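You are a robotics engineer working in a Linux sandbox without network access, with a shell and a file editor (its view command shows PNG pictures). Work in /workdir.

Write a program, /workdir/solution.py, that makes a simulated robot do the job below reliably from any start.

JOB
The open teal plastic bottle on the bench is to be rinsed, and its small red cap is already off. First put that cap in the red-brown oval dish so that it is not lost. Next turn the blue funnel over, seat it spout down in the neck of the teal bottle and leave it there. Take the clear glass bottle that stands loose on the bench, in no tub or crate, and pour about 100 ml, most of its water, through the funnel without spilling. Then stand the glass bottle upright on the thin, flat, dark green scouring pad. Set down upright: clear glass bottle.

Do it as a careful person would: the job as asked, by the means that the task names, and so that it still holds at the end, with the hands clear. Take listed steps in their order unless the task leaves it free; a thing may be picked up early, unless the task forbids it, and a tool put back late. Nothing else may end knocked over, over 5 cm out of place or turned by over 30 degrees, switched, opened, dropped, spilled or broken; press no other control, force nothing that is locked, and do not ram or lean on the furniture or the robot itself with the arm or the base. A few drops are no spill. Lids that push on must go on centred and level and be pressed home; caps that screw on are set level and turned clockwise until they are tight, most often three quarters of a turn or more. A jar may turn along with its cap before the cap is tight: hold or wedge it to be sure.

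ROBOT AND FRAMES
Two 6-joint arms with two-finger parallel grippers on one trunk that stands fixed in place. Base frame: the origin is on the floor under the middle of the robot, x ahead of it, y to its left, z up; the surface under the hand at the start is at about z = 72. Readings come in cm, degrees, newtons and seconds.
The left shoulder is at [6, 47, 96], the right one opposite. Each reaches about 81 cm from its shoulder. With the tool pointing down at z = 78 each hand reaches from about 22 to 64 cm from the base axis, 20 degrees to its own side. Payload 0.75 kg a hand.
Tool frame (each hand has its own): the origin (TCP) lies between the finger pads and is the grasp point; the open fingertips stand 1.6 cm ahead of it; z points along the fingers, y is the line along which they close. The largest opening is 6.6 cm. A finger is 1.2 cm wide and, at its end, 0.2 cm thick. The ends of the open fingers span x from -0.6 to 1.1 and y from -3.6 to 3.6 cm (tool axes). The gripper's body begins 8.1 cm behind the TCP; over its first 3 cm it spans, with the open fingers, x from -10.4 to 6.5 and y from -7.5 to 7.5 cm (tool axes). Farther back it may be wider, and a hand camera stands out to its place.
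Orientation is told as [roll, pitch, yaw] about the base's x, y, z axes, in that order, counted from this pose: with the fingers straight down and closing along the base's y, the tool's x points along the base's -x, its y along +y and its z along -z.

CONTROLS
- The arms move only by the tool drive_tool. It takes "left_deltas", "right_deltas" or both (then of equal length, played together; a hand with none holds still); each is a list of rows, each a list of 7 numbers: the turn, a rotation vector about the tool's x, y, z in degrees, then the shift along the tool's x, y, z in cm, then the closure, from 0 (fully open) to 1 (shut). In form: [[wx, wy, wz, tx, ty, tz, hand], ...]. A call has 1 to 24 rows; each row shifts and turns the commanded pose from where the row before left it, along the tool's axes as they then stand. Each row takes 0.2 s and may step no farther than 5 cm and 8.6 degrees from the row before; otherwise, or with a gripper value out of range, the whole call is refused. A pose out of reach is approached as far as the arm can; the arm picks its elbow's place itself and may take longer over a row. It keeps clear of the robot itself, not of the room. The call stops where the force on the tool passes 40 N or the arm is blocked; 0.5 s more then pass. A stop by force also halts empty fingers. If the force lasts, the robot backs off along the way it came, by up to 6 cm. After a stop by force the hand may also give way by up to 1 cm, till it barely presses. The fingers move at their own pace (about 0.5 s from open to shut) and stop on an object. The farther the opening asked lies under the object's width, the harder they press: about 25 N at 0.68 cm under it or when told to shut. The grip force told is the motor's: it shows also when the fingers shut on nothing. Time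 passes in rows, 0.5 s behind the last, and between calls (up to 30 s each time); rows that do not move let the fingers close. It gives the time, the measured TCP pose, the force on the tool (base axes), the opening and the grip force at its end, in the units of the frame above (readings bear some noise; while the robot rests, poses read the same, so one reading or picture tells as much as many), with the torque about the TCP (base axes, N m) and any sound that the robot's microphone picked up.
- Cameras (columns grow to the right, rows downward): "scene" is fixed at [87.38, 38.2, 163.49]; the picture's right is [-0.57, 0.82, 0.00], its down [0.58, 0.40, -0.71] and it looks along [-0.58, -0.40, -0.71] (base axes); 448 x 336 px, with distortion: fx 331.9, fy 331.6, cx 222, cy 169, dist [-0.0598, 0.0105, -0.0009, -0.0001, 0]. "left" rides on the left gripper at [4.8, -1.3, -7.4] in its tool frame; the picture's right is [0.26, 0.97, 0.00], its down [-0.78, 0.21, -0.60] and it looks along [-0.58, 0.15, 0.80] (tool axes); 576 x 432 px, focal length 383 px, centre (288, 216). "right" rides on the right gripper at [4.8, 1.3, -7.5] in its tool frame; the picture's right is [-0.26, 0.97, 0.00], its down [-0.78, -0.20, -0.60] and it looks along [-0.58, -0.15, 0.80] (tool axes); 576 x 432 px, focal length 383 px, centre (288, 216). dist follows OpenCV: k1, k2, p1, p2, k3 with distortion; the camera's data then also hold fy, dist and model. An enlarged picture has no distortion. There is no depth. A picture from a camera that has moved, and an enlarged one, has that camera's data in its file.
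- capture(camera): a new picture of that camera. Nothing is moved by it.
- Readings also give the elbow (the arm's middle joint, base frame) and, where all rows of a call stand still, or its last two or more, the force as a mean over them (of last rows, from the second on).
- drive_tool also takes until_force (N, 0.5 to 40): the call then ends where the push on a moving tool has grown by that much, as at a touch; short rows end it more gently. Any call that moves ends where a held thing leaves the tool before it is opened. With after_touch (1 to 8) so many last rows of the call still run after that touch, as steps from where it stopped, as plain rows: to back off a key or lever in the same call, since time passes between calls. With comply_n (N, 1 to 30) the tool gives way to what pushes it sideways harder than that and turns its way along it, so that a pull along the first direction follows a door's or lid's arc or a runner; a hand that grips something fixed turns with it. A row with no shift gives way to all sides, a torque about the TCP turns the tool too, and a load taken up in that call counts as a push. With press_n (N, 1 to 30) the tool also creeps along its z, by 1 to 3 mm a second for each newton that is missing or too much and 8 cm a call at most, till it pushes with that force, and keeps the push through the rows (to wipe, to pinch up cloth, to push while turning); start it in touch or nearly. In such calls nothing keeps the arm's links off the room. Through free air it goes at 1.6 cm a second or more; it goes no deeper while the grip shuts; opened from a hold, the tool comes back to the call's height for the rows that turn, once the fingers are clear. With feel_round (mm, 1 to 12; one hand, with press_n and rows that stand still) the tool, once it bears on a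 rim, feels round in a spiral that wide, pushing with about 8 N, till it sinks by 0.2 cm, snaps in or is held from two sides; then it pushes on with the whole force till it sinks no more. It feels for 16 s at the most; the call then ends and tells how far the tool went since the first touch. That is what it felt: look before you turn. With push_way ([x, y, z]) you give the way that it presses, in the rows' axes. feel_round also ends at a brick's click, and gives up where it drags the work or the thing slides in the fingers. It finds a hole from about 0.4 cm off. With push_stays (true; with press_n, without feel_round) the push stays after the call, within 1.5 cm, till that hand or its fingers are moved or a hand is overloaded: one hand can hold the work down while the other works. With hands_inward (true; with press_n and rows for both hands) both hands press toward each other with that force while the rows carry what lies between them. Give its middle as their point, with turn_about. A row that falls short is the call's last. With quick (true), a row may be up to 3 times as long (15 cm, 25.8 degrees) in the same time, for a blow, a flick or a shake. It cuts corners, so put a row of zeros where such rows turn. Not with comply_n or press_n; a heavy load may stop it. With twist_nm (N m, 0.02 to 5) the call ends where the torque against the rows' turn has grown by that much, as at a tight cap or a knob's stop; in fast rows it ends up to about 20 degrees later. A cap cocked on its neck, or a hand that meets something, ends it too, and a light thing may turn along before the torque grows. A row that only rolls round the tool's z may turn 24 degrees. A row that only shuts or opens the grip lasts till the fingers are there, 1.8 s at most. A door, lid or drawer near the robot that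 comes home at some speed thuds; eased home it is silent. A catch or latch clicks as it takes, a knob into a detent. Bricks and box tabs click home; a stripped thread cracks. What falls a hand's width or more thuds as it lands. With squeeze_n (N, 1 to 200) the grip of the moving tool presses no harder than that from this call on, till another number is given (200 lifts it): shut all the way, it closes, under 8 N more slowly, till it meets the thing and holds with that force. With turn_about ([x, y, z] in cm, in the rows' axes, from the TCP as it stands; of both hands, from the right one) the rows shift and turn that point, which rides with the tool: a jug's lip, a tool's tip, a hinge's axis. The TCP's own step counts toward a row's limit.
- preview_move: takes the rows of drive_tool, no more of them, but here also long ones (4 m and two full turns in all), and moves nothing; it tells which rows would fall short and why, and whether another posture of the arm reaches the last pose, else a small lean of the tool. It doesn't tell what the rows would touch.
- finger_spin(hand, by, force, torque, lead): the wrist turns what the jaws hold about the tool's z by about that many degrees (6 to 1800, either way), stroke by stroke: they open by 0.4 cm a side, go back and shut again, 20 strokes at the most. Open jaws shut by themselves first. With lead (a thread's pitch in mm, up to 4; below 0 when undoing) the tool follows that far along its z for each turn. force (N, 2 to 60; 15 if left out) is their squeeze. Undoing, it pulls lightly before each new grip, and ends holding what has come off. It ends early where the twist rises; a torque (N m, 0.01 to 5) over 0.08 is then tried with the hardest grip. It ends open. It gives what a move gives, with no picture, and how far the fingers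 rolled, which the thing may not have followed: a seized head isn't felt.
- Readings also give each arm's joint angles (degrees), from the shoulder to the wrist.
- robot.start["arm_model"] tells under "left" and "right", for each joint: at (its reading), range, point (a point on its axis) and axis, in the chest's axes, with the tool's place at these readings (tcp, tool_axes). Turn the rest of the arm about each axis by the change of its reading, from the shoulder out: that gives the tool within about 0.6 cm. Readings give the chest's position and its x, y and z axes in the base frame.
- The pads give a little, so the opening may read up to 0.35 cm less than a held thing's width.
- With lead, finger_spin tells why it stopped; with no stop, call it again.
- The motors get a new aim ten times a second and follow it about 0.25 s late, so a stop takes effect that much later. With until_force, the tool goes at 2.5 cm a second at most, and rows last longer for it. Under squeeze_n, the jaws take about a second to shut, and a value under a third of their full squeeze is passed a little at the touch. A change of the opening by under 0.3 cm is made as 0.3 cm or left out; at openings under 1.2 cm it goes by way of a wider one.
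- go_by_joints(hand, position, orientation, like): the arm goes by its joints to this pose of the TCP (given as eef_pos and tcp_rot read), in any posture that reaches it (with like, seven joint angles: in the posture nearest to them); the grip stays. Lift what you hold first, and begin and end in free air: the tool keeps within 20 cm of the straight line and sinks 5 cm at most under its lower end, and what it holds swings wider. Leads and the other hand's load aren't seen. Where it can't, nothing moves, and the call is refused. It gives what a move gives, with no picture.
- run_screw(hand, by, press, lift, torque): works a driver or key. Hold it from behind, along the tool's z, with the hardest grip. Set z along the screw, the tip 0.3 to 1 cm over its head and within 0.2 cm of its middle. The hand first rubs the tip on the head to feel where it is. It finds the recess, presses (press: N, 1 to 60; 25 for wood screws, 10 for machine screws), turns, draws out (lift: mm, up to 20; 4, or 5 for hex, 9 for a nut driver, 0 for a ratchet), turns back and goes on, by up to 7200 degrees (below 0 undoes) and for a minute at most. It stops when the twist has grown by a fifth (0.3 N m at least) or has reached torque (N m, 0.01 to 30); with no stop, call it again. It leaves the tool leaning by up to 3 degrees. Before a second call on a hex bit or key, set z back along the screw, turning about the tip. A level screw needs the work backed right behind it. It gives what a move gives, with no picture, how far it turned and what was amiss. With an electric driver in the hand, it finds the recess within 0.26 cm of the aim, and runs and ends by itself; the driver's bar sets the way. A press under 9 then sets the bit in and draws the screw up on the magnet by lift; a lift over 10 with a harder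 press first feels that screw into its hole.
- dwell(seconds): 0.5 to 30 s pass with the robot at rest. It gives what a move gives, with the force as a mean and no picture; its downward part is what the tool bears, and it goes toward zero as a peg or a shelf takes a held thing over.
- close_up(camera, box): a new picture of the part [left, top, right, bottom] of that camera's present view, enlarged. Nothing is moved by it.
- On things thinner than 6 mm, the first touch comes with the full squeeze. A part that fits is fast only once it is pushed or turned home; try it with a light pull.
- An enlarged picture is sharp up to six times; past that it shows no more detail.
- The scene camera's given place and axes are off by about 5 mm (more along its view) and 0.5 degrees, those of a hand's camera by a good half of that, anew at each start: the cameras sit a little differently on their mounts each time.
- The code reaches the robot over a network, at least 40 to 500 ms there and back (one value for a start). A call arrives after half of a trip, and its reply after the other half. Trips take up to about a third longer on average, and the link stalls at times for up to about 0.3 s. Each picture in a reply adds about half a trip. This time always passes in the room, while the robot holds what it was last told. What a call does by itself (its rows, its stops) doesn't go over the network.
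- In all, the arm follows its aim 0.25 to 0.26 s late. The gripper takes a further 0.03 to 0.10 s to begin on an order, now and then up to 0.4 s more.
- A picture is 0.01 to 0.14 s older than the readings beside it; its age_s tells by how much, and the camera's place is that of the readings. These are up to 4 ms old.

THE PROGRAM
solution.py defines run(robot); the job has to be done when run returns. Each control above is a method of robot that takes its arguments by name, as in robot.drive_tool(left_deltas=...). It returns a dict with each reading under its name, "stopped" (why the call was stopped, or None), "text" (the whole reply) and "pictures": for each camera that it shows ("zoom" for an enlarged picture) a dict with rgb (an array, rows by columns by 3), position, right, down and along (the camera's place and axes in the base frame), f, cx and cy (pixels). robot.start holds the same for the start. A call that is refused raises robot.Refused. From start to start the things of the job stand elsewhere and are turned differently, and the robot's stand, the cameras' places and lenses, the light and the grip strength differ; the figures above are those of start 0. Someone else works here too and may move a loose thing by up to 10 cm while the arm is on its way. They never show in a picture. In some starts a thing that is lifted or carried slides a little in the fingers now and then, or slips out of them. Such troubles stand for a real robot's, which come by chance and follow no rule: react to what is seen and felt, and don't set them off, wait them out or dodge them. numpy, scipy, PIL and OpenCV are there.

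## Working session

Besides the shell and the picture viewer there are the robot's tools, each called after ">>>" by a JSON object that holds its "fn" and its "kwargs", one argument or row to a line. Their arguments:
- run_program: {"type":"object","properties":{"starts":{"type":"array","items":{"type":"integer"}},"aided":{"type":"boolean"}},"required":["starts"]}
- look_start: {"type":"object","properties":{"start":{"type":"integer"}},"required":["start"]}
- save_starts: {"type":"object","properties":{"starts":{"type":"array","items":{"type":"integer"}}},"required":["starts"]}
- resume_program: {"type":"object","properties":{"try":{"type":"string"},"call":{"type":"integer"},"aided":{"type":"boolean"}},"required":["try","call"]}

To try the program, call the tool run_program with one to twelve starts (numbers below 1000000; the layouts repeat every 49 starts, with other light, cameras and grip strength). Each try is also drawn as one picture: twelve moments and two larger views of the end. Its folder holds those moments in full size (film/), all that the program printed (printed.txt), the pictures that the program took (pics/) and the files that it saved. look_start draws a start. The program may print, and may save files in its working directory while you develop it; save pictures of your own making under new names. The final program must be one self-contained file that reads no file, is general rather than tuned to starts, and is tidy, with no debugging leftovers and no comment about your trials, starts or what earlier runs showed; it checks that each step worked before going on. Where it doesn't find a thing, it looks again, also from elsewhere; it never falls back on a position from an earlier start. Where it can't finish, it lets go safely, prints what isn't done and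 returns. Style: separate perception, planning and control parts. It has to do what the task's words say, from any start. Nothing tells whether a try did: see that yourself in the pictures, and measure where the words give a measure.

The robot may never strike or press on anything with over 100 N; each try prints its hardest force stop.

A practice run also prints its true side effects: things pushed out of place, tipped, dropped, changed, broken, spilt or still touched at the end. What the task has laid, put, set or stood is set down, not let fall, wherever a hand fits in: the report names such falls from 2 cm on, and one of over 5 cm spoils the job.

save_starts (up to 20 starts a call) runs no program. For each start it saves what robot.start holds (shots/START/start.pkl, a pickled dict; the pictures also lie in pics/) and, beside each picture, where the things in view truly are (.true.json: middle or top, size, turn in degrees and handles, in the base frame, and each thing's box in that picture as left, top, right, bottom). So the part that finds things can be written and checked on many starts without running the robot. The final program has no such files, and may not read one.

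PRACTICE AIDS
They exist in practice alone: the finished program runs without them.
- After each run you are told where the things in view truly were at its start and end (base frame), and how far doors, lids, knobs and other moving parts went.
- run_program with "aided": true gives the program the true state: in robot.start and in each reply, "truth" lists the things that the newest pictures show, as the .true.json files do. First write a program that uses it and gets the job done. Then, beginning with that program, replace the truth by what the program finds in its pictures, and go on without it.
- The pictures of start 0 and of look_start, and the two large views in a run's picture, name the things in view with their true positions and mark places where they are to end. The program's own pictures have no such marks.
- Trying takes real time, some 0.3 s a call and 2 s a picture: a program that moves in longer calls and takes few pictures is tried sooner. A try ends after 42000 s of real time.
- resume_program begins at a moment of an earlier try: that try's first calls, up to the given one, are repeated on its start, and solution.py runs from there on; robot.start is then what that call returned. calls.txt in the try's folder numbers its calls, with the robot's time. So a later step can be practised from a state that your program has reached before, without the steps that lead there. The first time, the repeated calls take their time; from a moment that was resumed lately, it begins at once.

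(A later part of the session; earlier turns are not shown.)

```bash
cd /workdir && cat src/ways.py src/arm.py src/look.py
```

```text
TIP, NECK, MOUTH, LABEL, FOOT, PAD_TOP = np.outer([FUNNEL.height, BOTTLE.height, GLASS.height, 5.0, 0, PAD.height], UP)
SEAT = pose(about_y(180.0), 33.25 * UP)  # the seated funnel in the teal bottle's frame
GLASS_GRIP = 7.8 * UP
OUTFLOW = MOUTH + [0, 0.17, 0]  # the glass bottle pours while its water stands above this point


def approaches(backs, direction):
    """Stations on the way in to a grip, with their cost: the farther out they begin, the safer if the thing has been moved."""
    return [(2.5 * first, -np.outer(backs[first:], direction)) for first in (0, 1)]


def cap_grips():
    """Grips are (cost, the tool's pose in the thing's frame, stations on the way in)."""
    return [(abs(90 - dip) / 30, pose(R, 2.55 * UP), -np.outer((10, 5), R[:, 2]))
            for azimuth, dip in product(range(-180, 180, 15), (90, 75, 60, 48, 105, 120)) for R in [tool_axes(azimuth, dip)]]


def funnel_grips(dips, height):
    """Grips on the spout. From a nearly level one a roll of the wrist turns the funnel over; a steeper one reaches farther."""
    return [(dip / 10 + cost, pose(R, height * UP), stations)
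            for azimuth, dip in product(range(-180, 180, 10), dips) for R in [tool_axes(azimuth, dip)]
            for cost, stations in approaches((16.5, 12, 8, 4.5, 2), R[:, 2])]


def glass_grips():
    """Grips just above the label, from which the hand's camera sees the water."""
    return [(abs(dip - 20) / 5 + cost, pose(tool_axes(azimuth, dip), GLASS_GRIP + 0.7 * ahead), stations)
            for azimuth, dip in product(range(-180, 180, 10), (20, 25)) for ahead in [about_z(azimuth)[:, 0]]
            for cost, stations in approaches((17.5, 13, 8.5, 4.5), ahead)]


def centred(hold):
    """A round thing's pose in the tool's frame once the fingers have shut on it, with the hand on its -x side."""
    axis = unit(hold[:3, 2] * [1, 0, 1])
    return pose(np.c_[np.cross([0, 1, 0], axis), [0, 1, 0], axis], hold[:3, 3] * [1, 0, 1])


def setting_ways(height):
    """Ways are (cost, the load's key poses about its goal, label)."""
    return [(0, [shifted(T, 9 * UP), T], T) for yaw in range(0, 360, 12) for T in [pose(about_z(yaw), height * UP)]]


def funnel_ways():
    """Spout down into the neck, and the hand back from there."""
    over = [pose(about_z(yaw) @ about_y(180.0), TIP) for yaw in range(0, 360, 8)]
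    return [(0, [shifted(T, 7 * UP), shifted(T, -UP), shifted(T, -UP - 9 * T[:3, 0])], T) for T in over]


def pouring_ways():
    """From upright to the full tilt, and to the pose in which the water is read."""
    return [(0, [tipped(yaw, tilt) for tilt in (0, 35, 70, 85, 100)] + [rolled(tipped(yaw, 80), -25)], yaw)
            for yaw in range(-90, 120, 10)]


def standing_ways(lengthwise):
    """In the middle of the pad or, where the hand has no room there, towards one of its ends.

    They slope down and away from the robot, so that the shoulder need not rise on them."""
    return [(5 * abs(end), [shifted(T, 9 * UP - 6 * T[:3, 0]), shifted(T, 4 * UP), T, shifted(T, -9 * T[:3, 0])], T)
            for yaw, end in product(range(0, 360, 10), (0, 1, -1)) for T in [pose(about_z(yaw), 2.4 * end * lengthwise)]]


def tipped(yaw, tilt):
    """The glass bottle's pose about the middle of the funnel's rim, tipped to its left by `tilt` degrees."""
    R = about_z(yaw) @ turn([1, 0, 0], -tilt)
    if tilt < 70:
        return pose(R, apply(tipped(yaw, 70), GLASS_GRIP) + 9 * ramp(tilt, 70, 0) * UP - R @ GLASS_GRIP)
    mouth = about_z(yaw) @ [0, -2.0, np.interp(tilt, (70, 80, 90), (7.5, 5.4, 4.4))]
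    return pose(R, mouth - R @ MOUTH)


def rolled(T, degrees):
    """The glass bottle rolled about its axis, which shows its underside to the hand's camera, with the wrist left in place."""
    return shifted(T, abs(degrees) * (0.34 * UP - 0.07 * T[:3, 0])) @ pose(about_z(degrees), FOOT)


def pouring_tilt(volume):
    """The tilt at which the glass bottle pours till this many millilitres are left."""
    tilts = np.arange(101.0, 80.0, -0.5)
    ups = [turn([1, 0, 0], -tilt)[2] for tilt in tilts]
    return np.interp(volume, [water_volume(up, up @ OUTFLOW) for up in ups], tilts)


# A thing, the hands that may take it, its grips and how high up it may come to be held; the finger gaps that mean it is held
# and the squeeze for it; the point on it that goes to a goal on a target, the ways about that goal and the things that it may
# touch there; the mass that has to be raised on those ways, and further grips that serve only to fetch it nearer.
Errand = namedtuple("Errand", "thing sides grips highest widths squeeze point target goal ways skip lifted far_grips",
                    defaults=[0.0, []])
CAP_TO_DISH = Errand(CAP, ("left", "right"), cap_grips(), np.inf, (3.0, 3.9), 12, FOOT, DISH, FOOT, setting_ways(0.9), [DISH])
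FUNNEL_TO_NECK = Errand(FUNNEL, ("left", "right"), funnel_grips((6, 10), 8.7), 9.5, (1.0, 2.4), 200,
                        TIP, BOTTLE, NECK, funnel_ways(), [BOTTLE], far_grips=funnel_grips((22,), 10.2))
GLASS_TO_FUNNEL = Errand(GLASS, ("right",), glass_grips(), 9.8, (4.8, 6.0), 200,
                         LABEL, FUNNEL, FOOT, pouring_ways(), [], GLASS.mass)
GLASS_TO_PAD = Errand(GLASS, ("right", "left"), glass_grips(), 12.0, (4.8, 6.0), 200, FOOT, PAD, PAD_TOP, None, [PAD])
# ========================================================================================================================
# Control
# ========================================================================================================================

class Stopped(Exception):
    """An arm's move was cut short."""

    def __init__(self, arm, why):
        super().__init__(why)
        self.arm = arm


class Blocked(Stopped):
    """The robot ended the move on a force or an obstacle."""


class FellShort(Stopped):
    """The arm could not take a pose on its way."""


class Dropped(Stopped):
    """The thing in the hand is gone."""


class Arm:
    """One arm: follows paths by rows, and trims out the sag and stiction that its readings show."""

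    PLAY = np.array([0.12, 0.8, 0.35, 0.1, 0.2, 0.1])  # degrees by which friction holds a joint off its aim
    OPENING = 6.6

    def __init__(self, robot, side):
        self.robot, self.side = robot, side
        self.kin = Kinematics(robot.start["arm_model"][side], np.array(robot.start["chest position"]))
        self._read(robot.start)
        self.mount = inverse(self.pose) @ View(robot.start["pictures"][side]).frame
        self.command, self.closure = self.pose.copy(), 0.0
        self.sag = np.zeros(6)  # degrees by which the joints lie off their aims, friction aside
        self.load, self.hold = None, None  # the thing in the hand, and its pose in the tool's frame
        self.width = 0.0  # the gap of the fingers on that thing
        self.ahead = []  # postures that it is planned to take
        self.barred = []  # headings in which the robot would not move it from where it is

    @property
    def grip_height(self):
        """How far above its foot the load is held."""
        return inverse(self.hold)[2, 3]

    def _read(self, reply):
        self.pose = pose_from_reading(reply[self.side + "_eef_pos"], reply[self.side + "_tcp_rot"])
        self.q = np.array(reply[self.side + "_joint angles"])[Kinematics.JOINTS]
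        self.gap = reply[self.side + "_finger_gap"]
        self.time = reply["time"]

    def _aim(self):
        """The joint angles that the present command stands for."""
        q = self.kin.nearest(self.command, self.q, margin=-20.0)
        return self.q if q is None or np.abs(q - self.q).max() > 12 else q

    def _drive(self, poses, closures=None, **options):
        """Send one row for each pose, and raise Stopped if the arm does not get through them."""
        rows, before = [], self.command
        for k, T in enumerate(poses):
            step, before = inverse(before) @ T, T
            closure = self.closure if closures is None else closures[k]
            rows.append([float(a) for a in (*rotvec(step[:3, :3]), *step[:3, 3], closure)])
        for k in range(0, len(rows), 24):
            reply = self.robot.drive_tool(**{self.side + "_deltas": rows[k:k + 24]}, **options)
            self._read(reply)
            last = min(k + 24, len(rows)) - 1
            self.command, self.closure = poses[last], rows[last][6]
            short = "out of reach" in reply["text"]
            if reply["stopped"] or short:
                self.command = self.kin.forward(self.q - short * self.sag)
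            if self.load and self.closure == 1.0 and self.gap < 0.5 * self.width:
                raise Dropped(self, f"the {self.load.name} slipped out of the hand")
            if reply["stopped"]:
                raise Blocked(self, reply["stopped"])
            if short:
                raise FellShort(self, "a pose was out of reach")
        lag = self.q - self._aim()
        self.sag = np.clip(self.sag, lag - self.PLAY, lag + self.PLAY)

    def follow(self, path, speed=3.0, **options):
        """Run through joint waypoints, at most `speed` cm a row, with a soft start and end."""
        corners = np.vstack([self._aim(), path])
        fine = np.vstack([np.linspace(a, b, 2 + int(np.abs(b - a).max() / 0.5)) for a, b in zip(corners, corners[1:])])
        _, _, tcp, R = self.kin.frames(fine)
        shift = np.linalg.norm(np.diff(tcp, axis=0), axis=1)
        twist = np.degrees(np.linalg.norm(np.diff(R, axis=0), axis=(1, 2)) / np.sqrt(2))
        joint = np.abs(np.diff(fine, axis=0)).max(axis=1)
        run = np.r_[0, np.cumsum(np.maximum(np.maximum(shift, twist / 2.2), joint / 2.5) / speed + 1e-9)]
        count = int(np.ceil(run[-1]))
        pace = np.ones(count) if count < 3 else np.r_[0.3, 0.7, np.ones(count - 2), 0.7, 0.3]
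        marks = np.cumsum(pace) / pace.sum() * run[-1]
        joints = np.stack([np.interp(marks, run, column) for column in fine.T], -1)
        first, *others = (self.kin.forward(q) for q in joints)
        self._drive(straight(self.command, first, 2.8) + others, **options)

    def _step(self, poses, speed, rise=True, **options):
        """Run through poses with each joint led by its friction. Without `rise`, the shoulder is not asked to lift."""
        path, q = [], self.q
        for T in poses:
            goal = self.kin.nearest(T, q, margin=0.0)
            if goal is None or np.abs(goal - q).max() > 60:
                raise FellShort(self, "a pose is out of reach")
            goal[1] = goal[1] if rise else max(goal[1], q[1])
            need, q = goal - q, goal
            lead = np.where(np.abs(need) > 0.12, np.sign(need) * self.PLAY - self.sag, self._aim() - self.q)
            path.append(goal + np.clip(lead, -4, 4))
        was = self.q
        self.follow(path, speed, **options)
        went = self.q - was
        self.sag = np.where(went * np.sign(need) > 0.25, self.q - self._aim() + np.sign(went) * self.PLAY, self.sag)

    def glide(self, T, speed=1.5, within=0.2, stride=3.0, **options):
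        """Go straight to T, by the readings and not just by the command."""
        poses = straight(self.pose, T, stride / 2)
        for k in range(0, len(poses), 2):
            self._step(poses[k:k + 2], speed, **options)
        for _ in range(4):
            shift, twist = distance(self.pose, T)
            if shift < within and twist < 7 * within:
                break
            self._step([T], speed, **options)

    def shift(self, by, speed=1.5, within=1.0, **options):
        self.glide(shifted(self.pose, by), speed, within, **options)

    def sink(self, T, **options):
        """Go down to T in short steps, and ease off where the tool is held up; returns the height that is left.

        It goes by the tool's progress, because friction in the joints feigns a touch in the force."""
        heights, sags = [np.inf, np.inf, self.pose[2, 3] - T[2, 3]], []
        while 0.3 < heights[-1] < heights[-3] - 0.25:
            sags.append(self.sag)
            self._step([shifted(T, max(heights[-1] - 0.8, 0) * UP)], 0.5, **options)
            heights.append(self.pose[2, 3] - T[2, 3])
        if heights[-1] > 0.3:
            self.sag = sags[-2]
            self.follow([self.q - self.sag], 0.5)
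        return heights[-1]

    def set_opening(self, *widths, **options):
        closures = [float(np.clip(1 - width / self.OPENING, 0, 1)) for width in widths]
        self._drive([self.command] * len(widths), closures, **options)

    def wait(self, seconds):
        self._drive([self.command] * max(1, round(seconds / 0.2)))
class Failed(Exception):
    """A step that cannot be done."""


class Missed(Exception):
    """A step that did not come off and may be tried again."""


class Station:
    """The two arms with their cameras, and the room as these have shown it."""

    LOOKOUTS = {"left": [(40, 20), (46, 42), (48, 5), (30, 30), (57, 26), (32, 0)],
                "right": [(44, -20), (46, -42), (52, -6), (30, -32), (58, -28), (32, -8)]}

    def __init__(self, robot):
        self.robot, self.room = robot, Room()
        self.left, self.right = Arm(robot, "left"), Arm(robot, "right")
        self.other = {self.left: self.right, self.right: self.left}
        self.planner = {arm: Planner(arm, other, self.room) for arm, other in self.other.items()}
        self.scene = View(robot.start["pictures"]["scene"])
        self.standing = list(THINGS)

    def hand_view(self, arm, past_load=False):
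        picture = self.robot.capture(camera=arm.side)["pictures"][arm.side]
        screens = [apply(arm.pose, body) for body in finger_bodies(arm.gap)]
        if past_load and arm.load:
            screens += [apply(arm.pose @ arm.hold, body) for body in arm.load.patch.bodies]
        return View(picture, arm, screens)

    def scene_view(self):
        return View(self.robot.capture(camera="scene")["pictures"]["scene"])

    def scene_close_up(self, point, half):
        """An enlarged view of about `half` cm round a point."""
        u, v = self.scene.project(point)
        high = np.clip(half * self.scene.f / np.linalg.norm(point - self.scene.eye), 30, self.scene.height / 2)
        wide = high * self.scene.width / self.scene.height
        u, v = np.clip(u, wide, self.scene.width - wide), np.clip(v, high, self.scene.height - high)
        box = [int(a) for a in (u - wide, v - high, u + wide, v + high)]
        return View(self.robot.close_up(camera="scene", box=box)["pictures"]["zoom"])

    def take_in(self, view):
        """Update the room from a view; returns the sightings."""
        found = {}
        for thing in self.standing:
            seen = spot(view, thing, self.room.haunts(thing))
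            if seen:
                found[thing] = seen
                self.room.note(thing, seen)
                for body in thing.patch.bodies:
                    view.screen(apply(seen.T, body), 1)
        return found

    @staticmethod
    def go(arm, planning, speed=3.0):
        """Travel as `planning` lays out from where the arm is; returns the plan's label, or None if there is no way."""
        for _ in range(8):
            plan, start = planning(), arm.q
            if plan is None:
                return None
            with suppress(FellShort):
                if np.abs(start - plan.path).max() > 1.5:
                    arm.follow(plan.path, speed)
                if np.abs(arm.q - plan.path[-1]).max() < 25:
                    arm.ahead, arm.barred = list(plan.line[:0:-1 - len(plan.line) // 8]), []
                    return plan.label
            arm.barred = arm.barred + [heading(start, plan.path)] if np.abs(arm.q - start).max() < 4 else []
        raise Stopped(arm, "the planned posture was not reached")

    def visit(self, arm, options):
        """Travel to the best of some poses for the empty or idle hand; False if there is no way."""
        return self.go(arm, lambda: self.planner[arm].choose(options, fine=False)) is not None

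    def rest(self, arm):
        """Take an empty hand out of the way, to its own side."""
        if arm.load is None and all(distance(arm.pose, T)[0] > 3 for T in rest_poses(arm)):
            self.visit(arm, [(0, [T], T) for T in rest_poses(arm)])

    def aim(self, arm, points, best_range, best_dip, skip, tried, apart=10):
        """Bring a hand's camera to a view of some points, `apart` cm or more from the poses tried, and add it to these."""
        options = self.planner[arm].viewpoints(points, best_range, best_dip, skip)
        reached = self.visit(arm, [o for o in options if all(distance(o[2], T)[0] > apart for T in tried)])
        tried.append(arm.pose)
        return reached

    def look_out(self, arm, number):
        """Take a high view of one part of the bench."""
        options = self.planner[arm].viewpoints([[*self.LOOKOUTS[arm.side][number], BENCH]], 52, 95)
        self.visit(arm, [o for o in options if o[2][2, 3] > TALL + 3])
        return self.hand_view(arm)

    def survey(self):
        """Find the things, and the parts of the bench to keep away from."""
        views = [self.look_out(arm, number) for number in (0, 1) for arm in self.other] + [self.scene_view()]
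        for view in views:
            self.take_in(view)
        for thing in THINGS:
            if thing not in self.room.poses:
                views += self.hunt(thing)
        self.room.set_clutter(find_clutter(views, Room.CELLS, self.room.poses))

    def hunt(self, thing):
        """Search the whole bench for a thing with the free hands; returns the views taken."""
        self.room.doubts[thing] = 200.0
        views = []
        for number, arm in product((2, 3, 4, 5, 0, 1), self.other):
            if arm.load is None:
                views.append(self.look_out(arm, number))
                if thing in self.take_in(views[-1]):
                    return views
        raise Failed(f"the {thing.name} cannot be found")

    def inspect(self, arm, thing):
        """Find a thing afresh from close by."""
        tried = []
        for attempt in range(5):
            if attempt == 3:
                self.hunt(thing)
            elif attempt:
                self.take_in(self.scene_view())
            self.rest(self.other[arm])
            T = self.room.poses[thing]
            points = apply(T, thing.patch.outline(np.eye(4), apply(inverse(T), arm.kin.shoulder), 12)[0])
            if self.aim(arm, points, 40 if attempt in (1, 2) else 32, 75, [thing], tried):
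                seen = self.take_in(self.hand_view(arm, past_load=True)).get(thing)
                if seen:
                    self.room.doubts[thing] = max(self.room.doubts[thing], seen.doubt)
                    self.room.note(thing, seen)
                    return
        raise Failed(f"the {thing.name} cannot be made out")

    def look_at_load(self, arm):
        """See how the load lies in the fingers now; returns the view and the load's pose."""
        view = self.hand_view(arm)
        slide = slide_seen(view, arm.load, arm.pose @ arm.hold, arm.gap)
        if slide is None:  # it has slid far, and as far as its neck if the fingers have closed further
            slide = (16.0 if arm.gap < arm.width - 0.8 else 11.0) - arm.grip_height
        arm.hold = arm.hold @ pose(np.eye(3), -slide * UP)
        return view, arm.pose @ arm.hold

    def measure(self, observer, first, second, earlier=()):
        """The offset from a point on one thing to a point on another, as offset_between gives it."""
        middle = (apply(first[1], 5 * UP) + apply(*second[1:])) / 2
        return offset_between([self.hand_view(observer), self.scene_close_up(middle, 20), *earlier], first, second, 4.5)

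    def observe(self, arm, errand, tried, apart=10):
        """Bring the other hand to a view of the load and its goal."""
        held, place = apply(arm.pose @ arm.hold, 5 * UP), apply(self.room.poses[errand.target], errand.goal)
        points = np.linspace(held, place + 0.3 * (place - held), 5)
        return self.aim(self.other[arm], points, 14 + np.linalg.norm(points[-1] - points[0]), 65, [errand.target], tried, apart)

    def relate(self, arm, errand, earlier=(), support=0.0):
        """Measure with the other hand from the load to its goal, and move the target to match; returns the offset or None.

        With a `support`, that hand itself has to see so much of the target."""
        held, there = arm.pose @ arm.hold, self.room.poses[errand.target]
        offset = self.measure(self.other[arm], (arm.load, held, errand.point), (errand.target, there, errand.goal), earlier)
        if not offset or support and not well_seen(offset, support):
            return None
        self.room.shift(errand.target, apply(held, errand.point) + offset.vector - apply(there, errand.goal), 1.5)
        return offset

    def find_anew(self, thing, *observers):
        """Search for a thing round its believed place, in any turn, with the scene camera and these hands' present views."""
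        self.room.shift(thing, 0.0, 6.0)
        for view in [self.hand_view(arm) for arm in observers] + [self.scene_view()]:
            self.take_in(view)

    def seen_again(self, thing, seen, within, moved=0.0):
        """Whether the camera of a sighting, which has stood still since, shows the thing at that place, or `moved` from it."""
        T = shifted(seen.T, moved)
        again = track(self.hand_view(seen.view.hand) if seen.view.hand else self.scene_close_up(T[:3, 3], 28), thing, T, 1.0)
        return again is not None and distance(again.T, T)[0] < within * max(seen.range / 35, 1.0)
```

```bash
cd /workdir && cat src/job.py; cat reh.sh build.sh
```

```text
class Job(Station):
    """The four steps, and the handling that they share. A step may be begun anew at any point."""

    TO_POUR = 100.0

    def __init__(self, robot):
        super().__init__(robot)
        self.taken = {}  # how each thing was last seen before it was taken up
        self.put_by = {}  # which arm has left a thing at its goal
        self.insertions = 0  # how often the spout has been lowered towards the neck
        self.gauge, self.water_left, self.water_wanted = Gauge(), None, None

    def close_in(self, arm, thing, grip, stations, leeway):
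        """Approach in steps, each aimed by a new picture; returns the last sighting, or None if one is off by `leeway`."""
        T = self.room.poses[thing]
        for k, (station, spread) in enumerate(zip(stations, (5.0, 1.6, 1.2, 1.0, 1.0))):
            arm.glide(T @ shifted(grip, station), within=0.25 if k else 0.5)
            seen = track(self.hand_view(arm), thing, T, spread, tilt=2.0 if k else 4.0)
            if seen is None or distance(seen.T, T)[0] > leeway:
                return None
            T = seen.T
        arm.glide(T @ shifted(grip, stations[-1]))
        arm.glide(T @ grip, speed=0.8, stride=1.6)
        return seen

    def pick(self, arm, errand):
        """Take up a thing, with a grip that suits its errand, and lift it."""
        thing = errand.thing
        for attempt in range(5):
            self.inspect(arm, thing)
            chosen = self.go(arm, lambda: self.planner[arm].plan_pick(errand))
            if chosen is None:
                raise Missed(f"there is no way to take the {thing.name} to the {errand.target.name}")
            outside = arm.pose
            seen = self.close_in(arm, thing, *chosen, 7.0 if attempt else 4.0)
            if seen:
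                arm.set_opening(0, squeeze_n=errand.squeeze)
                arm.wait(0.4)
                if errand.widths[0] < arm.gap < errand.widths[1]:
                    arm.load, arm.hold, arm.width = thing, centred(inverse(arm.pose) @ seen.T), arm.gap
                    self.taken[thing] = seen
                    self.standing.remove(thing)
                    arm.shift(7 * UP, speed=0.6)
                    return
                arm.set_opening(Arm.OPENING)
            arm.glide(outside, within=1.0)
            self.find_anew(thing)
            if attempt:
                errand = errand._replace(grips=[(cost + 4 * (distance(grip, chosen[0])[1] < 25), grip, stations)
                                                for cost, grip, stations in errand.grips])
        raise Failed(f"the {thing.name} could not be picked up")

    def check_hold(self, arm, errand):
        """Look at the load, and if it has slid too far for its errand, stand it down to be taken anew."""
        self.look_at_load(arm)
        if arm.grip_height > errand.highest:
            self.put_back(arm)
            raise Missed(f"the {errand.thing.name} has slid in the fingers")

    def can_carry(self, arm, errand):
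        """Whether there is a way for the load to its goal, if need be with less room round the things."""
        usual = self.room.slack
        for slack in np.linspace(usual, Room.MOST_SLACK, 3):
            self.room.slack = slack
            if self.planner[arm].plan_carry(errand):
                return True
        self.room.slack = usual
        return False

    def fetch(self, errand):
        """Get a thing into a hand that can bring it to its goal; returns that arm."""
        takers = [getattr(self, side) for side in errand.sides]
        for _ in range(4):
            for arm in self.other:
                self.rest(arm)
            holder = next((arm for arm in self.other if arm.load), None)
            if holder:
                self.check_hold(holder, errand)
            if holder in takers and self.can_carry(holder, errand):
                return holder
            plans = {arm: None if holder else self.planner[arm].plan_pick(errand) for arm in takers}
            costs = {arm: plans[arm].cost + 3 * rank for rank, arm in enumerate(takers) if plans[arm]}
            if costs:
                self.pick(min(costs, key=costs.get), errand)
            else:
                self.hand_over(errand, holder, takers)
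        raise Failed(f"the {errand.thing.name} cannot be brought to the {errand.target.name}")

    def hand_over(self, errand, holder, takers):
        """Stand a thing that no hand can bring to its goal from where it is on a free spot from where one can."""
        for play, place, giver in product((3.0, 0.0), self.room.free_spots(errand.thing), [holder] if holder else self.other):
            move = errand._replace(grips=errand.grips + errand.far_grips, ways=setting_ways(0), skip=[],
                                   goal=apply(inverse(self.room.poses[errand.target]), place))
            plan = self.planner[giver].plan_carry(move) if holder else self.planner[giver].plan_pick(move)
            landings = place + ring(0, play, count=4 if play else 1)
            if plan and any(all(self.planner[taker].finding(errand.thing, landing).plan_pick(errand) for landing in landings)
                            for taker in takers):
                if not holder:
                    self.pick(giver, move)
                return self.set_down(giver, place)
        if not holder:
            self.hunt(errand.thing)
        self.room.slack = min(self.room.slack + 0.7, Room.MOST_SLACK)
        raise Missed(f"there is no way to bring the {errand.thing.name} to the {errand.target.name}")

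    def carry(self, arm, errand):
        """Carry the load to the start of the best of its ways; returns that way's label."""
        self.rest(self.other[arm])
        label = self.go(arm, lambda: self.planner[arm].plan_carry(errand), speed=2.0)
        if label is None:
            raise Missed(f"the way to the {errand.target.name} is blocked")
        self.check_hold(arm, errand)
        return label

    def line_up(self, arm, errand, support):
        """Carry the load to its goal, and have the other hand measure how it lies there; returns the way's label and the offset.

        The target is to be seen with this `support` if it can."""
        tried = []
        for attempt in range(6):
            place = apply(self.room.poses[errand.target], errand.goal)
            label = self.carry(arm, errand)
            self.observe(arm, errand, tried)
            offset = self.relate(arm, errand, support=support if attempt < 3 else 0.0)
            if offset is None:
                self.find_anew(errand.target, self.other[arm])
            elif np.linalg.norm(apply(self.room.poses[errand.target], errand.goal) - place) < 6:
                return label, offset
        raise Failed(f"the {arm.load.name} cannot be lined up with the {errand.target.name}")

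    def let_go(self, arm, *widths):
        """Open the fingers through these widths."""
        self.room.put(arm.load, arm.pose @ arm.hold, 1.0)
        self.put_by[arm.load], arm.load = arm, None
        arm.set_opening(*widths)

    def back_away(self, arm):
        arm.shift(-9 * unit(arm.pose[:3, 2] * [1, 1, 0]), speed=1.0)

    def loose_again(self, thing, doubt=8.0):
        """Reckon with a thing on the bench, somewhere below where it last was."""
        self.room.riders.pop(BOTTLE if thing is FUNNEL else None, None)
        self.room.put(thing, pose(np.eye(3), [*self.room.place(thing)[:2], BENCH]), doubt)
        self.standing.append(thing)
        del self.put_by[thing]

    def set_down(self, arm, place):
        """Stand the load at a place on the bench or, if there is no way there, on a free spot."""
        thing, planner = arm.load, self.planner[arm]
        self.rest(self.other[arm])
        _, T = self.look_at_load(arm)
        if lean(T) > 10 or np.linalg.norm((T[:3, 3] - place) * [1, 1, 0.15]) > 3:
            for place in (place, *self.room.free_spots(thing)):
                if self.go(arm, lambda: planner.choose(planner.placings(place, setting_ways(0))), speed=2.0) is not None:
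                    break
            else:
                raise Failed(f"there is no safe place for the {thing.name}")
            _, T = self.look_at_load(arm)
        arm.sink(pose(turn_onto(T[:3, 2], UP) @ T[:3, :3], place - 4 * UP) @ inverse(arm.hold), rise=False)
        self.let_go(arm, *np.linspace(arm.gap + 0.4, Arm.OPENING, 4))
        self.loose_again(thing, 2.0)
        arm.shift(-9 * arm.pose[:3, 2], speed=1.0)

    def put_back(self, arm):
        """Stand the load, if there is one, where it was taken from."""
        if arm.load:
            self.set_down(arm, np.r_[self.taken[arm.load].T[:2, 3], BENCH])

    def cap_into_dish(self):
        """Set the cap down on the floor of the dish, and see that it is there."""
        if CAP not in self.put_by:
            if CAP in self.standing:
                self.inspect(self.left, DISH)
            arm = self.fetch(CAP_TO_DISH)
            rest = self.carry(arm, CAP_TO_DISH)
            dish = track(self.hand_view(arm, past_load=True), DISH, self.room.poses[DISH], 3.0)
            if dish is None or distance(dish.T, self.room.poses[DISH])[0] > 4:
                self.inspect(arm, DISH)
                raise Missed("the dish is not where it was")
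            arm.glide(shifted(rest, dish.T[:3, 3] + 3 * UP) @ inverse(arm.hold), within=0.4)
            arm.glide(shifted(rest, dish.T[:3, 3]) @ inverse(arm.hold), speed=0.8, within=0.4)
            self.let_go(arm, 4.2, 5.0)
            arm.shift(10 * UP)
            arm.set_opening(Arm.OPENING)
        arm, tried = self.put_by[CAP], []
        for _ in range(4):
            view = self.hand_view(arm)
            dish = track(view, DISH, self.room.poses[DISH], 3.0)
            if dish and cap_in_dish(view, dish.T):
                return
            self.aim(arm, [self.room.place(DISH)], 24, 100, [DISH], tried)
        self.loose_again(CAP)
        raise Missed("the cap cannot be seen in the dish")

    def centre_spout(self, arm, untouched):
        """Bring the funnel upright and its tip over the neck; returns the offset that is left.

        `untouched` is a sighting of the teal bottle from before, against which any tilt of it shows."""
        straighten = np.eye(3)
        for _ in range(6):
            tip, neck = apply(arm.pose @ arm.hold, TIP), apply(self.room.poses[BOTTLE], NECK)
            arm.glide(pose(straighten, neck + 3.5 * UP - straighten @ tip) @ arm.pose, speed=0.8, within=0.15)
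            offset = self.relate(arm, FUNNEL_TO_NECK)
            if offset is None:
                break
            funnel, bottle = offset.pairs[0]
            if all(s.view.hand and s.support > 0.7 for s in (untouched, bottle)) and lean(inverse(untouched.T) @ bottle.T) > 2.7:
                arm.shift(5 * UP, speed=0.8)
                self.put_back(arm)
                raise Missed("the teal bottle has been touched")
            straighten = turn_onto(-funnel.T[:3, 2], bottle.T[:3, 2])
            if np.hypot(*offset.vector[:2]) < 0.5 and lean(straighten) < 5:
                return offset
        raise Missed("the funnel's spout is not over the neck")

    def insert_spout(self, arm, untouched):
        """Lower the spout into the neck. One view alone tells depth too poorly for that, so others are added as needed."""
        observer, offset = self.other[arm], self.centre_spout(arm, untouched)
        tried = [observer.pose]

        def with_new_view():
            return self.relate(arm, FUNNEL_TO_NECK, [seen.view for seen, _ in offset.pairs]) or offset

        while len(tried) < 4 and (parallax(offset) < 30 or len(tried) <= self.insertions):
            if not self.observe(arm, FUNNEL_TO_NECK, tried, 18):
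                break
            offset = with_new_view()
        if len(tried) > 1 and self.visit(observer, [(0, tried[:1], True)]):
            offset = with_new_view()
        above, (funnel, bottle) = arm.pose, offset.pairs[0]
        self.insertions += 1
        arm.glide(shifted(above, offset.vector + 2.8 * UP), speed=0.5, within=0.15)
        sunk = arm.sink(shifted(above, offset.vector + 0.2 * UP)) < 0.8
        went = (arm.pose - above)[:3, 3]
        if not (sunk and self.seen_again(FUNNEL, funnel, 0.85, went) and self.seen_again(BOTTLE, bottle, 1.5)):
            arm.glide(shifted(above, 2 * UP), speed=0.6, within=1.0)
            if self.insertions % 2 == 0:
                self.put_back(arm)
            raise Missed("the funnel's spout has not gone into the neck")

    def spout_depth(self, observer):
        """How far the tip of the funnel is below the rim of the neck, or None if it is not seen within the neck."""
        found = self.measure(observer, (FUNNEL, self.room.poses[FUNNEL], TIP), (BOTTLE, self.room.poses[BOTTLE], NECK))
        return found.vector[2] if found and np.hypot(*found.vector[:2]) < 1.5 and found.vector[2] > -0.5 else None

    def release_funnel(self, arm):
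        """Let the funnel slide into the neck between the opening fingers. If it sticks askew, push it on by its spout."""
        self.let_go(arm, *np.arange(arm.gap + 0.4, 4.8, 0.35))
        self.room.seat(FUNNEL, BOTTLE, SEAT)
        arm.shift(-1.5 * UP, speed=0.5)
        arm.set_opening(*np.linspace(5.0, Arm.OPENING, 5))
        low = arm.pose
        for _ in range(3):
            depth = self.spout_depth(self.other[arm])
            if depth is None or depth > 2.0:
                break
            arm.glide(shifted(low, UP), speed=0.5)
            arm.set_opening(*np.linspace(6.0, 0, 10), squeeze_n=6)
            arm.glide(low, speed=0.5)
            arm.set_opening(*np.arange(arm.gap + 0.4, Arm.OPENING, 0.35), Arm.OPENING)
        self.back_away(arm)

    def seat_funnel(self):
        """Turn the funnel over and put its spout into the neck, and see that it sits there."""
        if FUNNEL not in self.put_by:
            self.find_anew(BOTTLE)
            arm = self.fetch(FUNNEL_TO_NECK)
            _, offset = self.line_up(arm, FUNNEL_TO_NECK, 0.8)
            self.insert_spout(arm, offset.pairs[0][1])
            self.release_funnel(arm)
        self.room.seat(FUNNEL, BOTTLE, SEAT)
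        self.rest(self.put_by[FUNNEL])
        observer, tried = self.other[self.put_by[FUNNEL]], []
        for _ in range(3):
            if self.spout_depth(observer) is not None:
                return
            self.aim(observer, [self.room.place(FUNNEL), self.room.place(FUNNEL) - 16 * UP], 35, 60, [BOTTLE, FUNNEL], tried)
        self.loose_again(FUNNEL)
        raise Missed("the funnel cannot be seen in the neck")

    def tip(self, yaw, tilt, roll=0.0, within=1.0):
        """Tip the glass bottle over the funnel to a true tilt."""
        arm, back = self.right, turn([1, 0, 0], self.gauge.misread)
        as_read = shifted(tipped(yaw, tilt), self.room.place(FUNNEL)) @ pose(back, GLASS_GRIP - back @ GLASS_GRIP)
        arm.glide(rolled(as_read, roll) @ inverse(arm.hold), within=within, stride=8)

    def tip_back(self, yaw):
        for tilt in (76, 60, 30, 0):
            if tilt < lean(self.right.pose @ self.right.hold):
                self.tip(yaw, tilt)

    def watch_glass(self, yaw):
        """Look at the tipped glass bottle. If it has slid too far for pouring, stand it down to be taken anew."""
        look = self.look_at_load(self.right)
        if self.right.grip_height > GLASS_TO_FUNNEL.highest:
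            self.tip_back(yaw)
            self.put_back(self.right)
            raise Missed("the glass bottle has slid in the fingers")
        return look

    def measure_filling(self, yaw):
        """Tip the glass bottle as far as it goes without pouring, reading its water on the way."""
        looks = []
        for tilt in (38, 46, 54, 62, 68, 74, 78):
            self.tip(yaw, tilt)
            self.right.wait(1.0)
            looks.append(self.watch_glass(yaw))
        self.water_left = self.gauge.calibrate(self.taken[GLASS], looks, 95, 200)
        if self.water_left is None:
            self.tip_back(yaw)
            raise Missed("the water in the glass bottle cannot be made out")
        self.water_wanted = max(self.water_left - self.TO_POUR, 8.0)

    def read_water(self, yaw, before):
        """The millilitres left, by two views that agree or else by three; None if the water line cannot be seen."""
        readings = []
        for tilt, roll in ((79, -25), (82, -25), (81, -14)):
            self.tip(yaw, tilt, roll)
            self.right.wait(2.0)
            left = self.gauge.read(*self.watch_glass(yaw), max(0.4 * before - 18, 4), before + 12)
            readings += [left] if left else []
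            if len(readings) > 1 and np.ptp(readings) < 7:
                break
        return min(np.median(readings), before) if readings else None

    def pour_round(self, yaw, peak):
        """Tip the glass bottle to a peak and back, and see what is left; where that cannot be seen, it is estimated."""
        before = self.water_left
        self.tip(yaw, 84, within=0.4)
        self.tip(yaw, peak)
        self.water_left -= max(0.6 * (before - self.water_wanted), 8)
        self.right.wait(np.clip((before - self.water_wanted) / 25, 0.6, 2.5))
        self.tip(yaw, 78)
        self.water_left = self.read_water(yaw, before) or self.water_left

    def pour(self):
        """Pour in rounds: a marble in the neck shuts the mouth when the bottle is tipped far, till it is tipped back."""
        self.find_anew(BOTTLE)
        yaw, offset = self.line_up(self.fetch(GLASS_TO_FUNNEL), GLASS_TO_FUNNEL, 0.45)
        _, funnel = offset.pairs[0]
        self.tip(yaw, 20)
        if self.water_left is None:
            self.measure_filling(yaw)
        else:
            for tilt in (50, 75):
                self.tip(yaw, tilt)
                self.watch_glass(yaw)
        peak = pouring_tilt(self.water_wanted + 42)
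        while self.water_left > self.water_wanted + 5 and peak < 104 and self.seen_again(FUNNEL, funnel, 1.6):
            before = self.water_left
            self.pour_round(yaw, peak)
            stuck = before - self.water_left < 0.3 * (before - self.water_wanted)
            peak += np.clip((self.water_left - self.water_wanted) / 30, 0.3, 1.2) + 0.7 * stuck
        self.tip_back(yaw)
        if self.water_left > self.water_wanted + 12:
            raise Missed("too little water has come out")
        print(f"About {self.TO_POUR + self.water_wanted - self.water_left:.0f} ml are poured.")

    def lower_onto_pad(self, arm, errand):
        """Bring the glass bottle upright over the pad, measure once more from close above it, and go down till it stands.

        In a stretched arm, friction alone may set off the stop on force, so such a stop does not count as a touch here."""
        rest, offset = self.line_up(arm, errand, 0.7)
        rest, tried = pose(righting(offset), FOOT) @ rest, [self.other[arm].pose]

        def at(height):
            landing = shifted(rest, apply(self.room.poses[PAD], PAD_TOP)) @ inverse(arm.hold)
            return shifted(arm.kin.drawn_in(landing, 1.6), height * UP)

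        rise = arm.kin.burden(arm.q, GLASS.mass) < EASY_LIFT - 0.5
        with suppress(Blocked):
            arm.glide(at(4.0), within=0.4, rise=rise)
        self.look_at_load(arm)
        while not self.relate(arm, errand, support=0.6 if len(tried) < 3 else 0.0):
            if len(tried) == 3:
                raise Missed("the pad cannot be made out under the glass bottle")
            self.observe(arm, errand, tried)
        with suppress(Blocked):
            arm.glide(at(2.0), speed=0.6, within=0.4, rise=rise)
        for _ in range(4):
            with suppress(Blocked):
                arm.sink(at(-4.0), rise=False)
                return
        raise Missed("the glass bottle has not come down onto the pad")

    def stand_glass(self):
        """Stand the glass bottle on the pad, and see that it is well within its edges."""
        if GLASS not in self.put_by:
            self.find_anew(BOTTLE)
            errand = GLASS_TO_PAD._replace(ways=standing_ways(self.room.poses[PAD][:3, 0]))
            arm = self.fetch(errand)
            self.lower_onto_pad(arm, errand)
            self.let_go(arm, 5.4, 5.8, 6.2, Arm.OPENING)
            self.back_away(arm)
        arm, tried = self.put_by[GLASS], []
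        for observer in (self.other[arm], arm, self.other[arm], arm):
            if tried:
                self.rest(self.other[observer])
                self.aim(observer, [self.room.place(PAD), self.room.place(PAD) + 6 * UP], 30, 75, [GLASS, PAD], tried)
            tried.append(observer.pose)
            found = self.measure(observer, (GLASS, self.room.poses[GLASS], FOOT), (PAD, self.room.poses[PAD], PAD_TOP))
            if found and np.all(np.abs(found.vector @ found.pairs[0][1].T[:3, :2]) < (3.8, 2.2)):
                self.rest(self.other[arm])
                self.rest(arm)
                return
        self.loose_again(GLASS)
        raise Missed("the glass bottle cannot be seen standing on the pad")

    def recover(self, trouble):
        """Get the hand whose move went wrong into free air, with the glass bottle upright, and see where things stand now."""
        arm = trouble.arm
        if isinstance(trouble, Dropped):
            thing = arm.load
            self.let_go(arm, Arm.OPENING)
            self.loose_again(thing)
        if arm.load is None:
            arm.set_opening(Arm.OPENING)
            arm.shift(10 * UP if arm.pose[2, 3] < BENCH + 18 else -8 * arm.pose[:3, 2], speed=1.0)
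        else:
            right = turn_onto((arm.pose @ arm.hold)[:3, 2], UP) if arm.load is GLASS else np.eye(3)
            arm.glide(pose(right @ arm.pose[:3, :3], arm.pose[:3, 3] + 6 * UP), within=1.0)
        self.take_in(self.scene_view())

    def attempt(self, action, *arguments):
        """Do something, and begin it anew after a mishap; True once it has worked."""
        for _ in range(7):
            try:
                action(*arguments)
                return True
            except Stopped as trouble:
                print(f"The {trouble.arm.side} arm stopped: {trouble}.")
                with suppress(Stopped, self.robot.Refused):
                    self.recover(trouble)
            except (Missed, self.robot.Refused, ValueError, cv2.error) as trouble:
                print(f"Trying again: {trouble}.")
            except Failed as trouble:
                print(f"Giving up: {trouble}.")
                break
        return False


def run(robot):
    job = Job(robot)
    steps = [(job.survey, "find the things"), (job.cap_into_dish, "put the cap in the dish"),
             (job.seat_funnel, "seat the funnel in the teal bottle"), (job.pour, "pour 100 ml through the funnel"),
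             (job.stand_glass, "stand the glass bottle on the pad")]
    while steps and job.attempt(steps[0][0]):
        steps.pop(0)
    for arm in (job.left, job.right):
        job.attempt(job.put_back, arm)
    print("Not done: " + "; ".join(what for _, what in steps) + "." if steps else "The job is done.")
#!/bin/sh
cd /workdir; export OMP_NUM_THREADS=1
python rehearse.py 0:25 $* > tmp/r0.txt 2>&1 & python rehearse.py 25:49 $* > tmp/r1.txt 2>&1; wait; cat tmp/r0.txt tmp/r1.txt | cut -c1-260
#!/bin/sh
cd /workdir; cat src/kin.py src/cam.py > solution.py
for f in see water plan ways arm look job $*; do printf '\n\n' >> solution.py; cat src/$f.py >> solution.py; done
python -m py_compile solution.py
```

```bash
cd /workdir && awk 'length>130{print FILENAME": "FNR": "length}' src/{kin,cam,see,water,plan,ways,arm,look,job}.py; timeout 570 ./reh.sh q | tail -70
```

```text
11 ok  369s llr  LIFT 12.4 r:tip (20)
13 ok  375s llr  LIFT 11.2 r:line_up/glass (22)
16 ok  365s llr  LIFT 11.3 r:tip (21)
bad 0
29 ok  378s llr  things -0.3 r:stand_glass (19)
32 ok  363s llr  things 0.9 r:stand_glass (16)
45 ok  390s llr  LIFT 11.7 r:tip (20)
bad 0
```

```bash
cd /workdir && mkdir -p old/v15 && cp src/{kin,cam,see,water,plan,ways,arm,look,job}.py old/v15/ && ./build.sh hook
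```

```text
(no output)
```

>>> {"fn": "run_program", "kwargs": {
  "starts": [347,396,358,359,360,361,362,363,364,365,366,367]
}}

```text
start 347: the program ran to its end; ended at 435 s after 259 calls; force stops 0; side effects: none; picture: runs/058_start347/film.png
truly, at the start (base frame, cm): 
truly, at the end (base frame, cm): 
About 95 ml are poured.
The job is done.

start 396: the program ran to its end; ended at 523 s after 290 calls; force stops 0; side effects: none; picture: runs/058_start396/film.png
truly, at the start (base frame, cm): 
truly, at the end (base frame, cm): 
About 96 ml are poured.
The job is done.

start 358: the program ran to its end; ended at 509 s after 299 calls; force stops 0; side effects: none; picture: runs/058_start358/film.png
truly, at the start (base frame, cm): 
truly, at the end (base frame, cm): 
Trying again: the glass bottle has slid in the fingers.
About 98 ml are poured.
The job is done.

start 359: the program ran to its end; ended at 500 s after 255 calls; force stops 0; side effects: none; picture: runs/058_start359/film.png
truly, at the start (base frame, cm): lid middle [37.0, 5.0, 73.4], turned -90.0 degrees; soap dish middle [32.0, 19.5, 73.5], turned 15.0 degrees; funnel middle [55.2, 22.7, 78.2], turned -68.0 degrees; thick bleach bottle middle [51.7, 3.0, 85.1], turned -157.0 degrees; dirty bottle middle [50.5, -32.2, 83.4], turned 0.0 degrees; scouring pad middle [66.1, -13.6, 72.3], its own corners [[62.5, -6.5, 72.3], [60.7, -18.8, 72.3], [69.4, -20.7, 72.5], [71.1, -8.3, 72.3]], 100% lying open
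truly, at the end (base frame, cm): 
About 102 ml are poured.
The job is done.

start 360: the program ran to its end; ended at 387 s after 241 calls; force stops 0; side effects: none; picture: runs/058_start360/film.png
truly, at the start (base frame, cm): 
truly, at the end (base frame, cm): 
About 96 ml are poured.
The job is done.

start 361: the program ran to its end; ended at 396 s after 246 calls; force stops 0; side effects: none; picture: runs/058_start361/film.png
truly, at the start (base frame, cm): 
truly, at the end (base frame, cm): 
About 99 ml are poured.
The job is done.

start 362: the program ran to its end; ended at 461 s after 244 calls; force stops 0; side effects: none; picture: runs/058_start362/film.png
truly, at the start (base frame, cm): 
truly, at the end (base frame, cm): 
About 97 ml are poured.
The job is done.

start 363: the program ran to its end; ended at 466 s after 245 calls; force stops 0; side effects: none; picture: runs/058_start363/film.png
truly, at the start (base frame, cm): 
truly, at the end (base frame, cm): 
About 95 ml are poured.
The job is done.

start 364: the program ran to its end; ended at 416 s after 253 calls; force stops 0; side effects: none; picture: runs/058_start364/film.png
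truly, at the start (base frame, cm): 
truly, at the end (base frame, cm): 
About 98 ml are poured.
The job is done.

start 365: the program ran to its end; ended at 486 s after 269 calls; force stops 0; side effects: none; picture: runs/058_start365/film.png
truly, at the start (base frame, cm): 
truly, at the end (base frame, cm): 
About 95 ml are poured.
The job is done.

start 366: the program ran to its end; ended at 415 s after 240 calls; force stops 0; side effects: none; picture: runs/058_start366/film.png
truly, at the start (base frame, cm): 
truly, at the end (base frame, cm): 
About 96 ml are poured.
The job is done.

start 367: the program ran to its end; ended at 175 s after 98 calls; force stops 1, the hardest at 46 N; side effects: none; picture: runs/058_start367/film.png
truly, at the start (base frame, cm): 
truly, at the end (base frame, cm): lid middle [27.8, -0.4, 73.4], turned -171.0 degrees; soap dish middle [21.6, 9.8, 73.5], turned -77.0 degrees; funnel middle [49.1, 17.5, 78.2], turned -82.0 degrees; thick bleach bottle middle [34.0, -12.8, 85.1], turned -123.0 degrees; dirty bottle middle [28.4, -39.5, 83.4], turned -65.0 degrees; scouring pad middle [56.1, -18.7, 72.3], its own corners [[52.5, -11.5, 72.3], [50.7, -23.9, 72.3], [59.4, -25.7, 72.5], [61.1, -13.3, 72.3]], 100% lying open; label scrap middle [58.8, 24.0, 72.0], its own corners [[58.9, 25.9, 72.0], [56.9, 23.7, 72.0], [58.8, 22.1, 72.0], [60.7, 24.4, 72.0]], 100% lying open; clean bottle middle [54.6, -59.7, 84.2], turned 128.0 degrees; clean bottle middle [52.5, -66.6, 84.2], turned 9.0 degrees; label scrap middle [65.5, 19.4, 72.0], its own corners [[63.8, 19.2, 72.0], [66.6, 18.2, 72.0], [67.2, 19.7, 72.0], [64.3, 20.7, 72.0]], 100% lying open
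Giving up: the oval dish cannot be found.
The left arm stopped: stopped in row 5 (left hand): the force on the tool passed its limit
Not done: put the cap in the dish; seat the funnel in the teal bottle; pour 100 ml through
```

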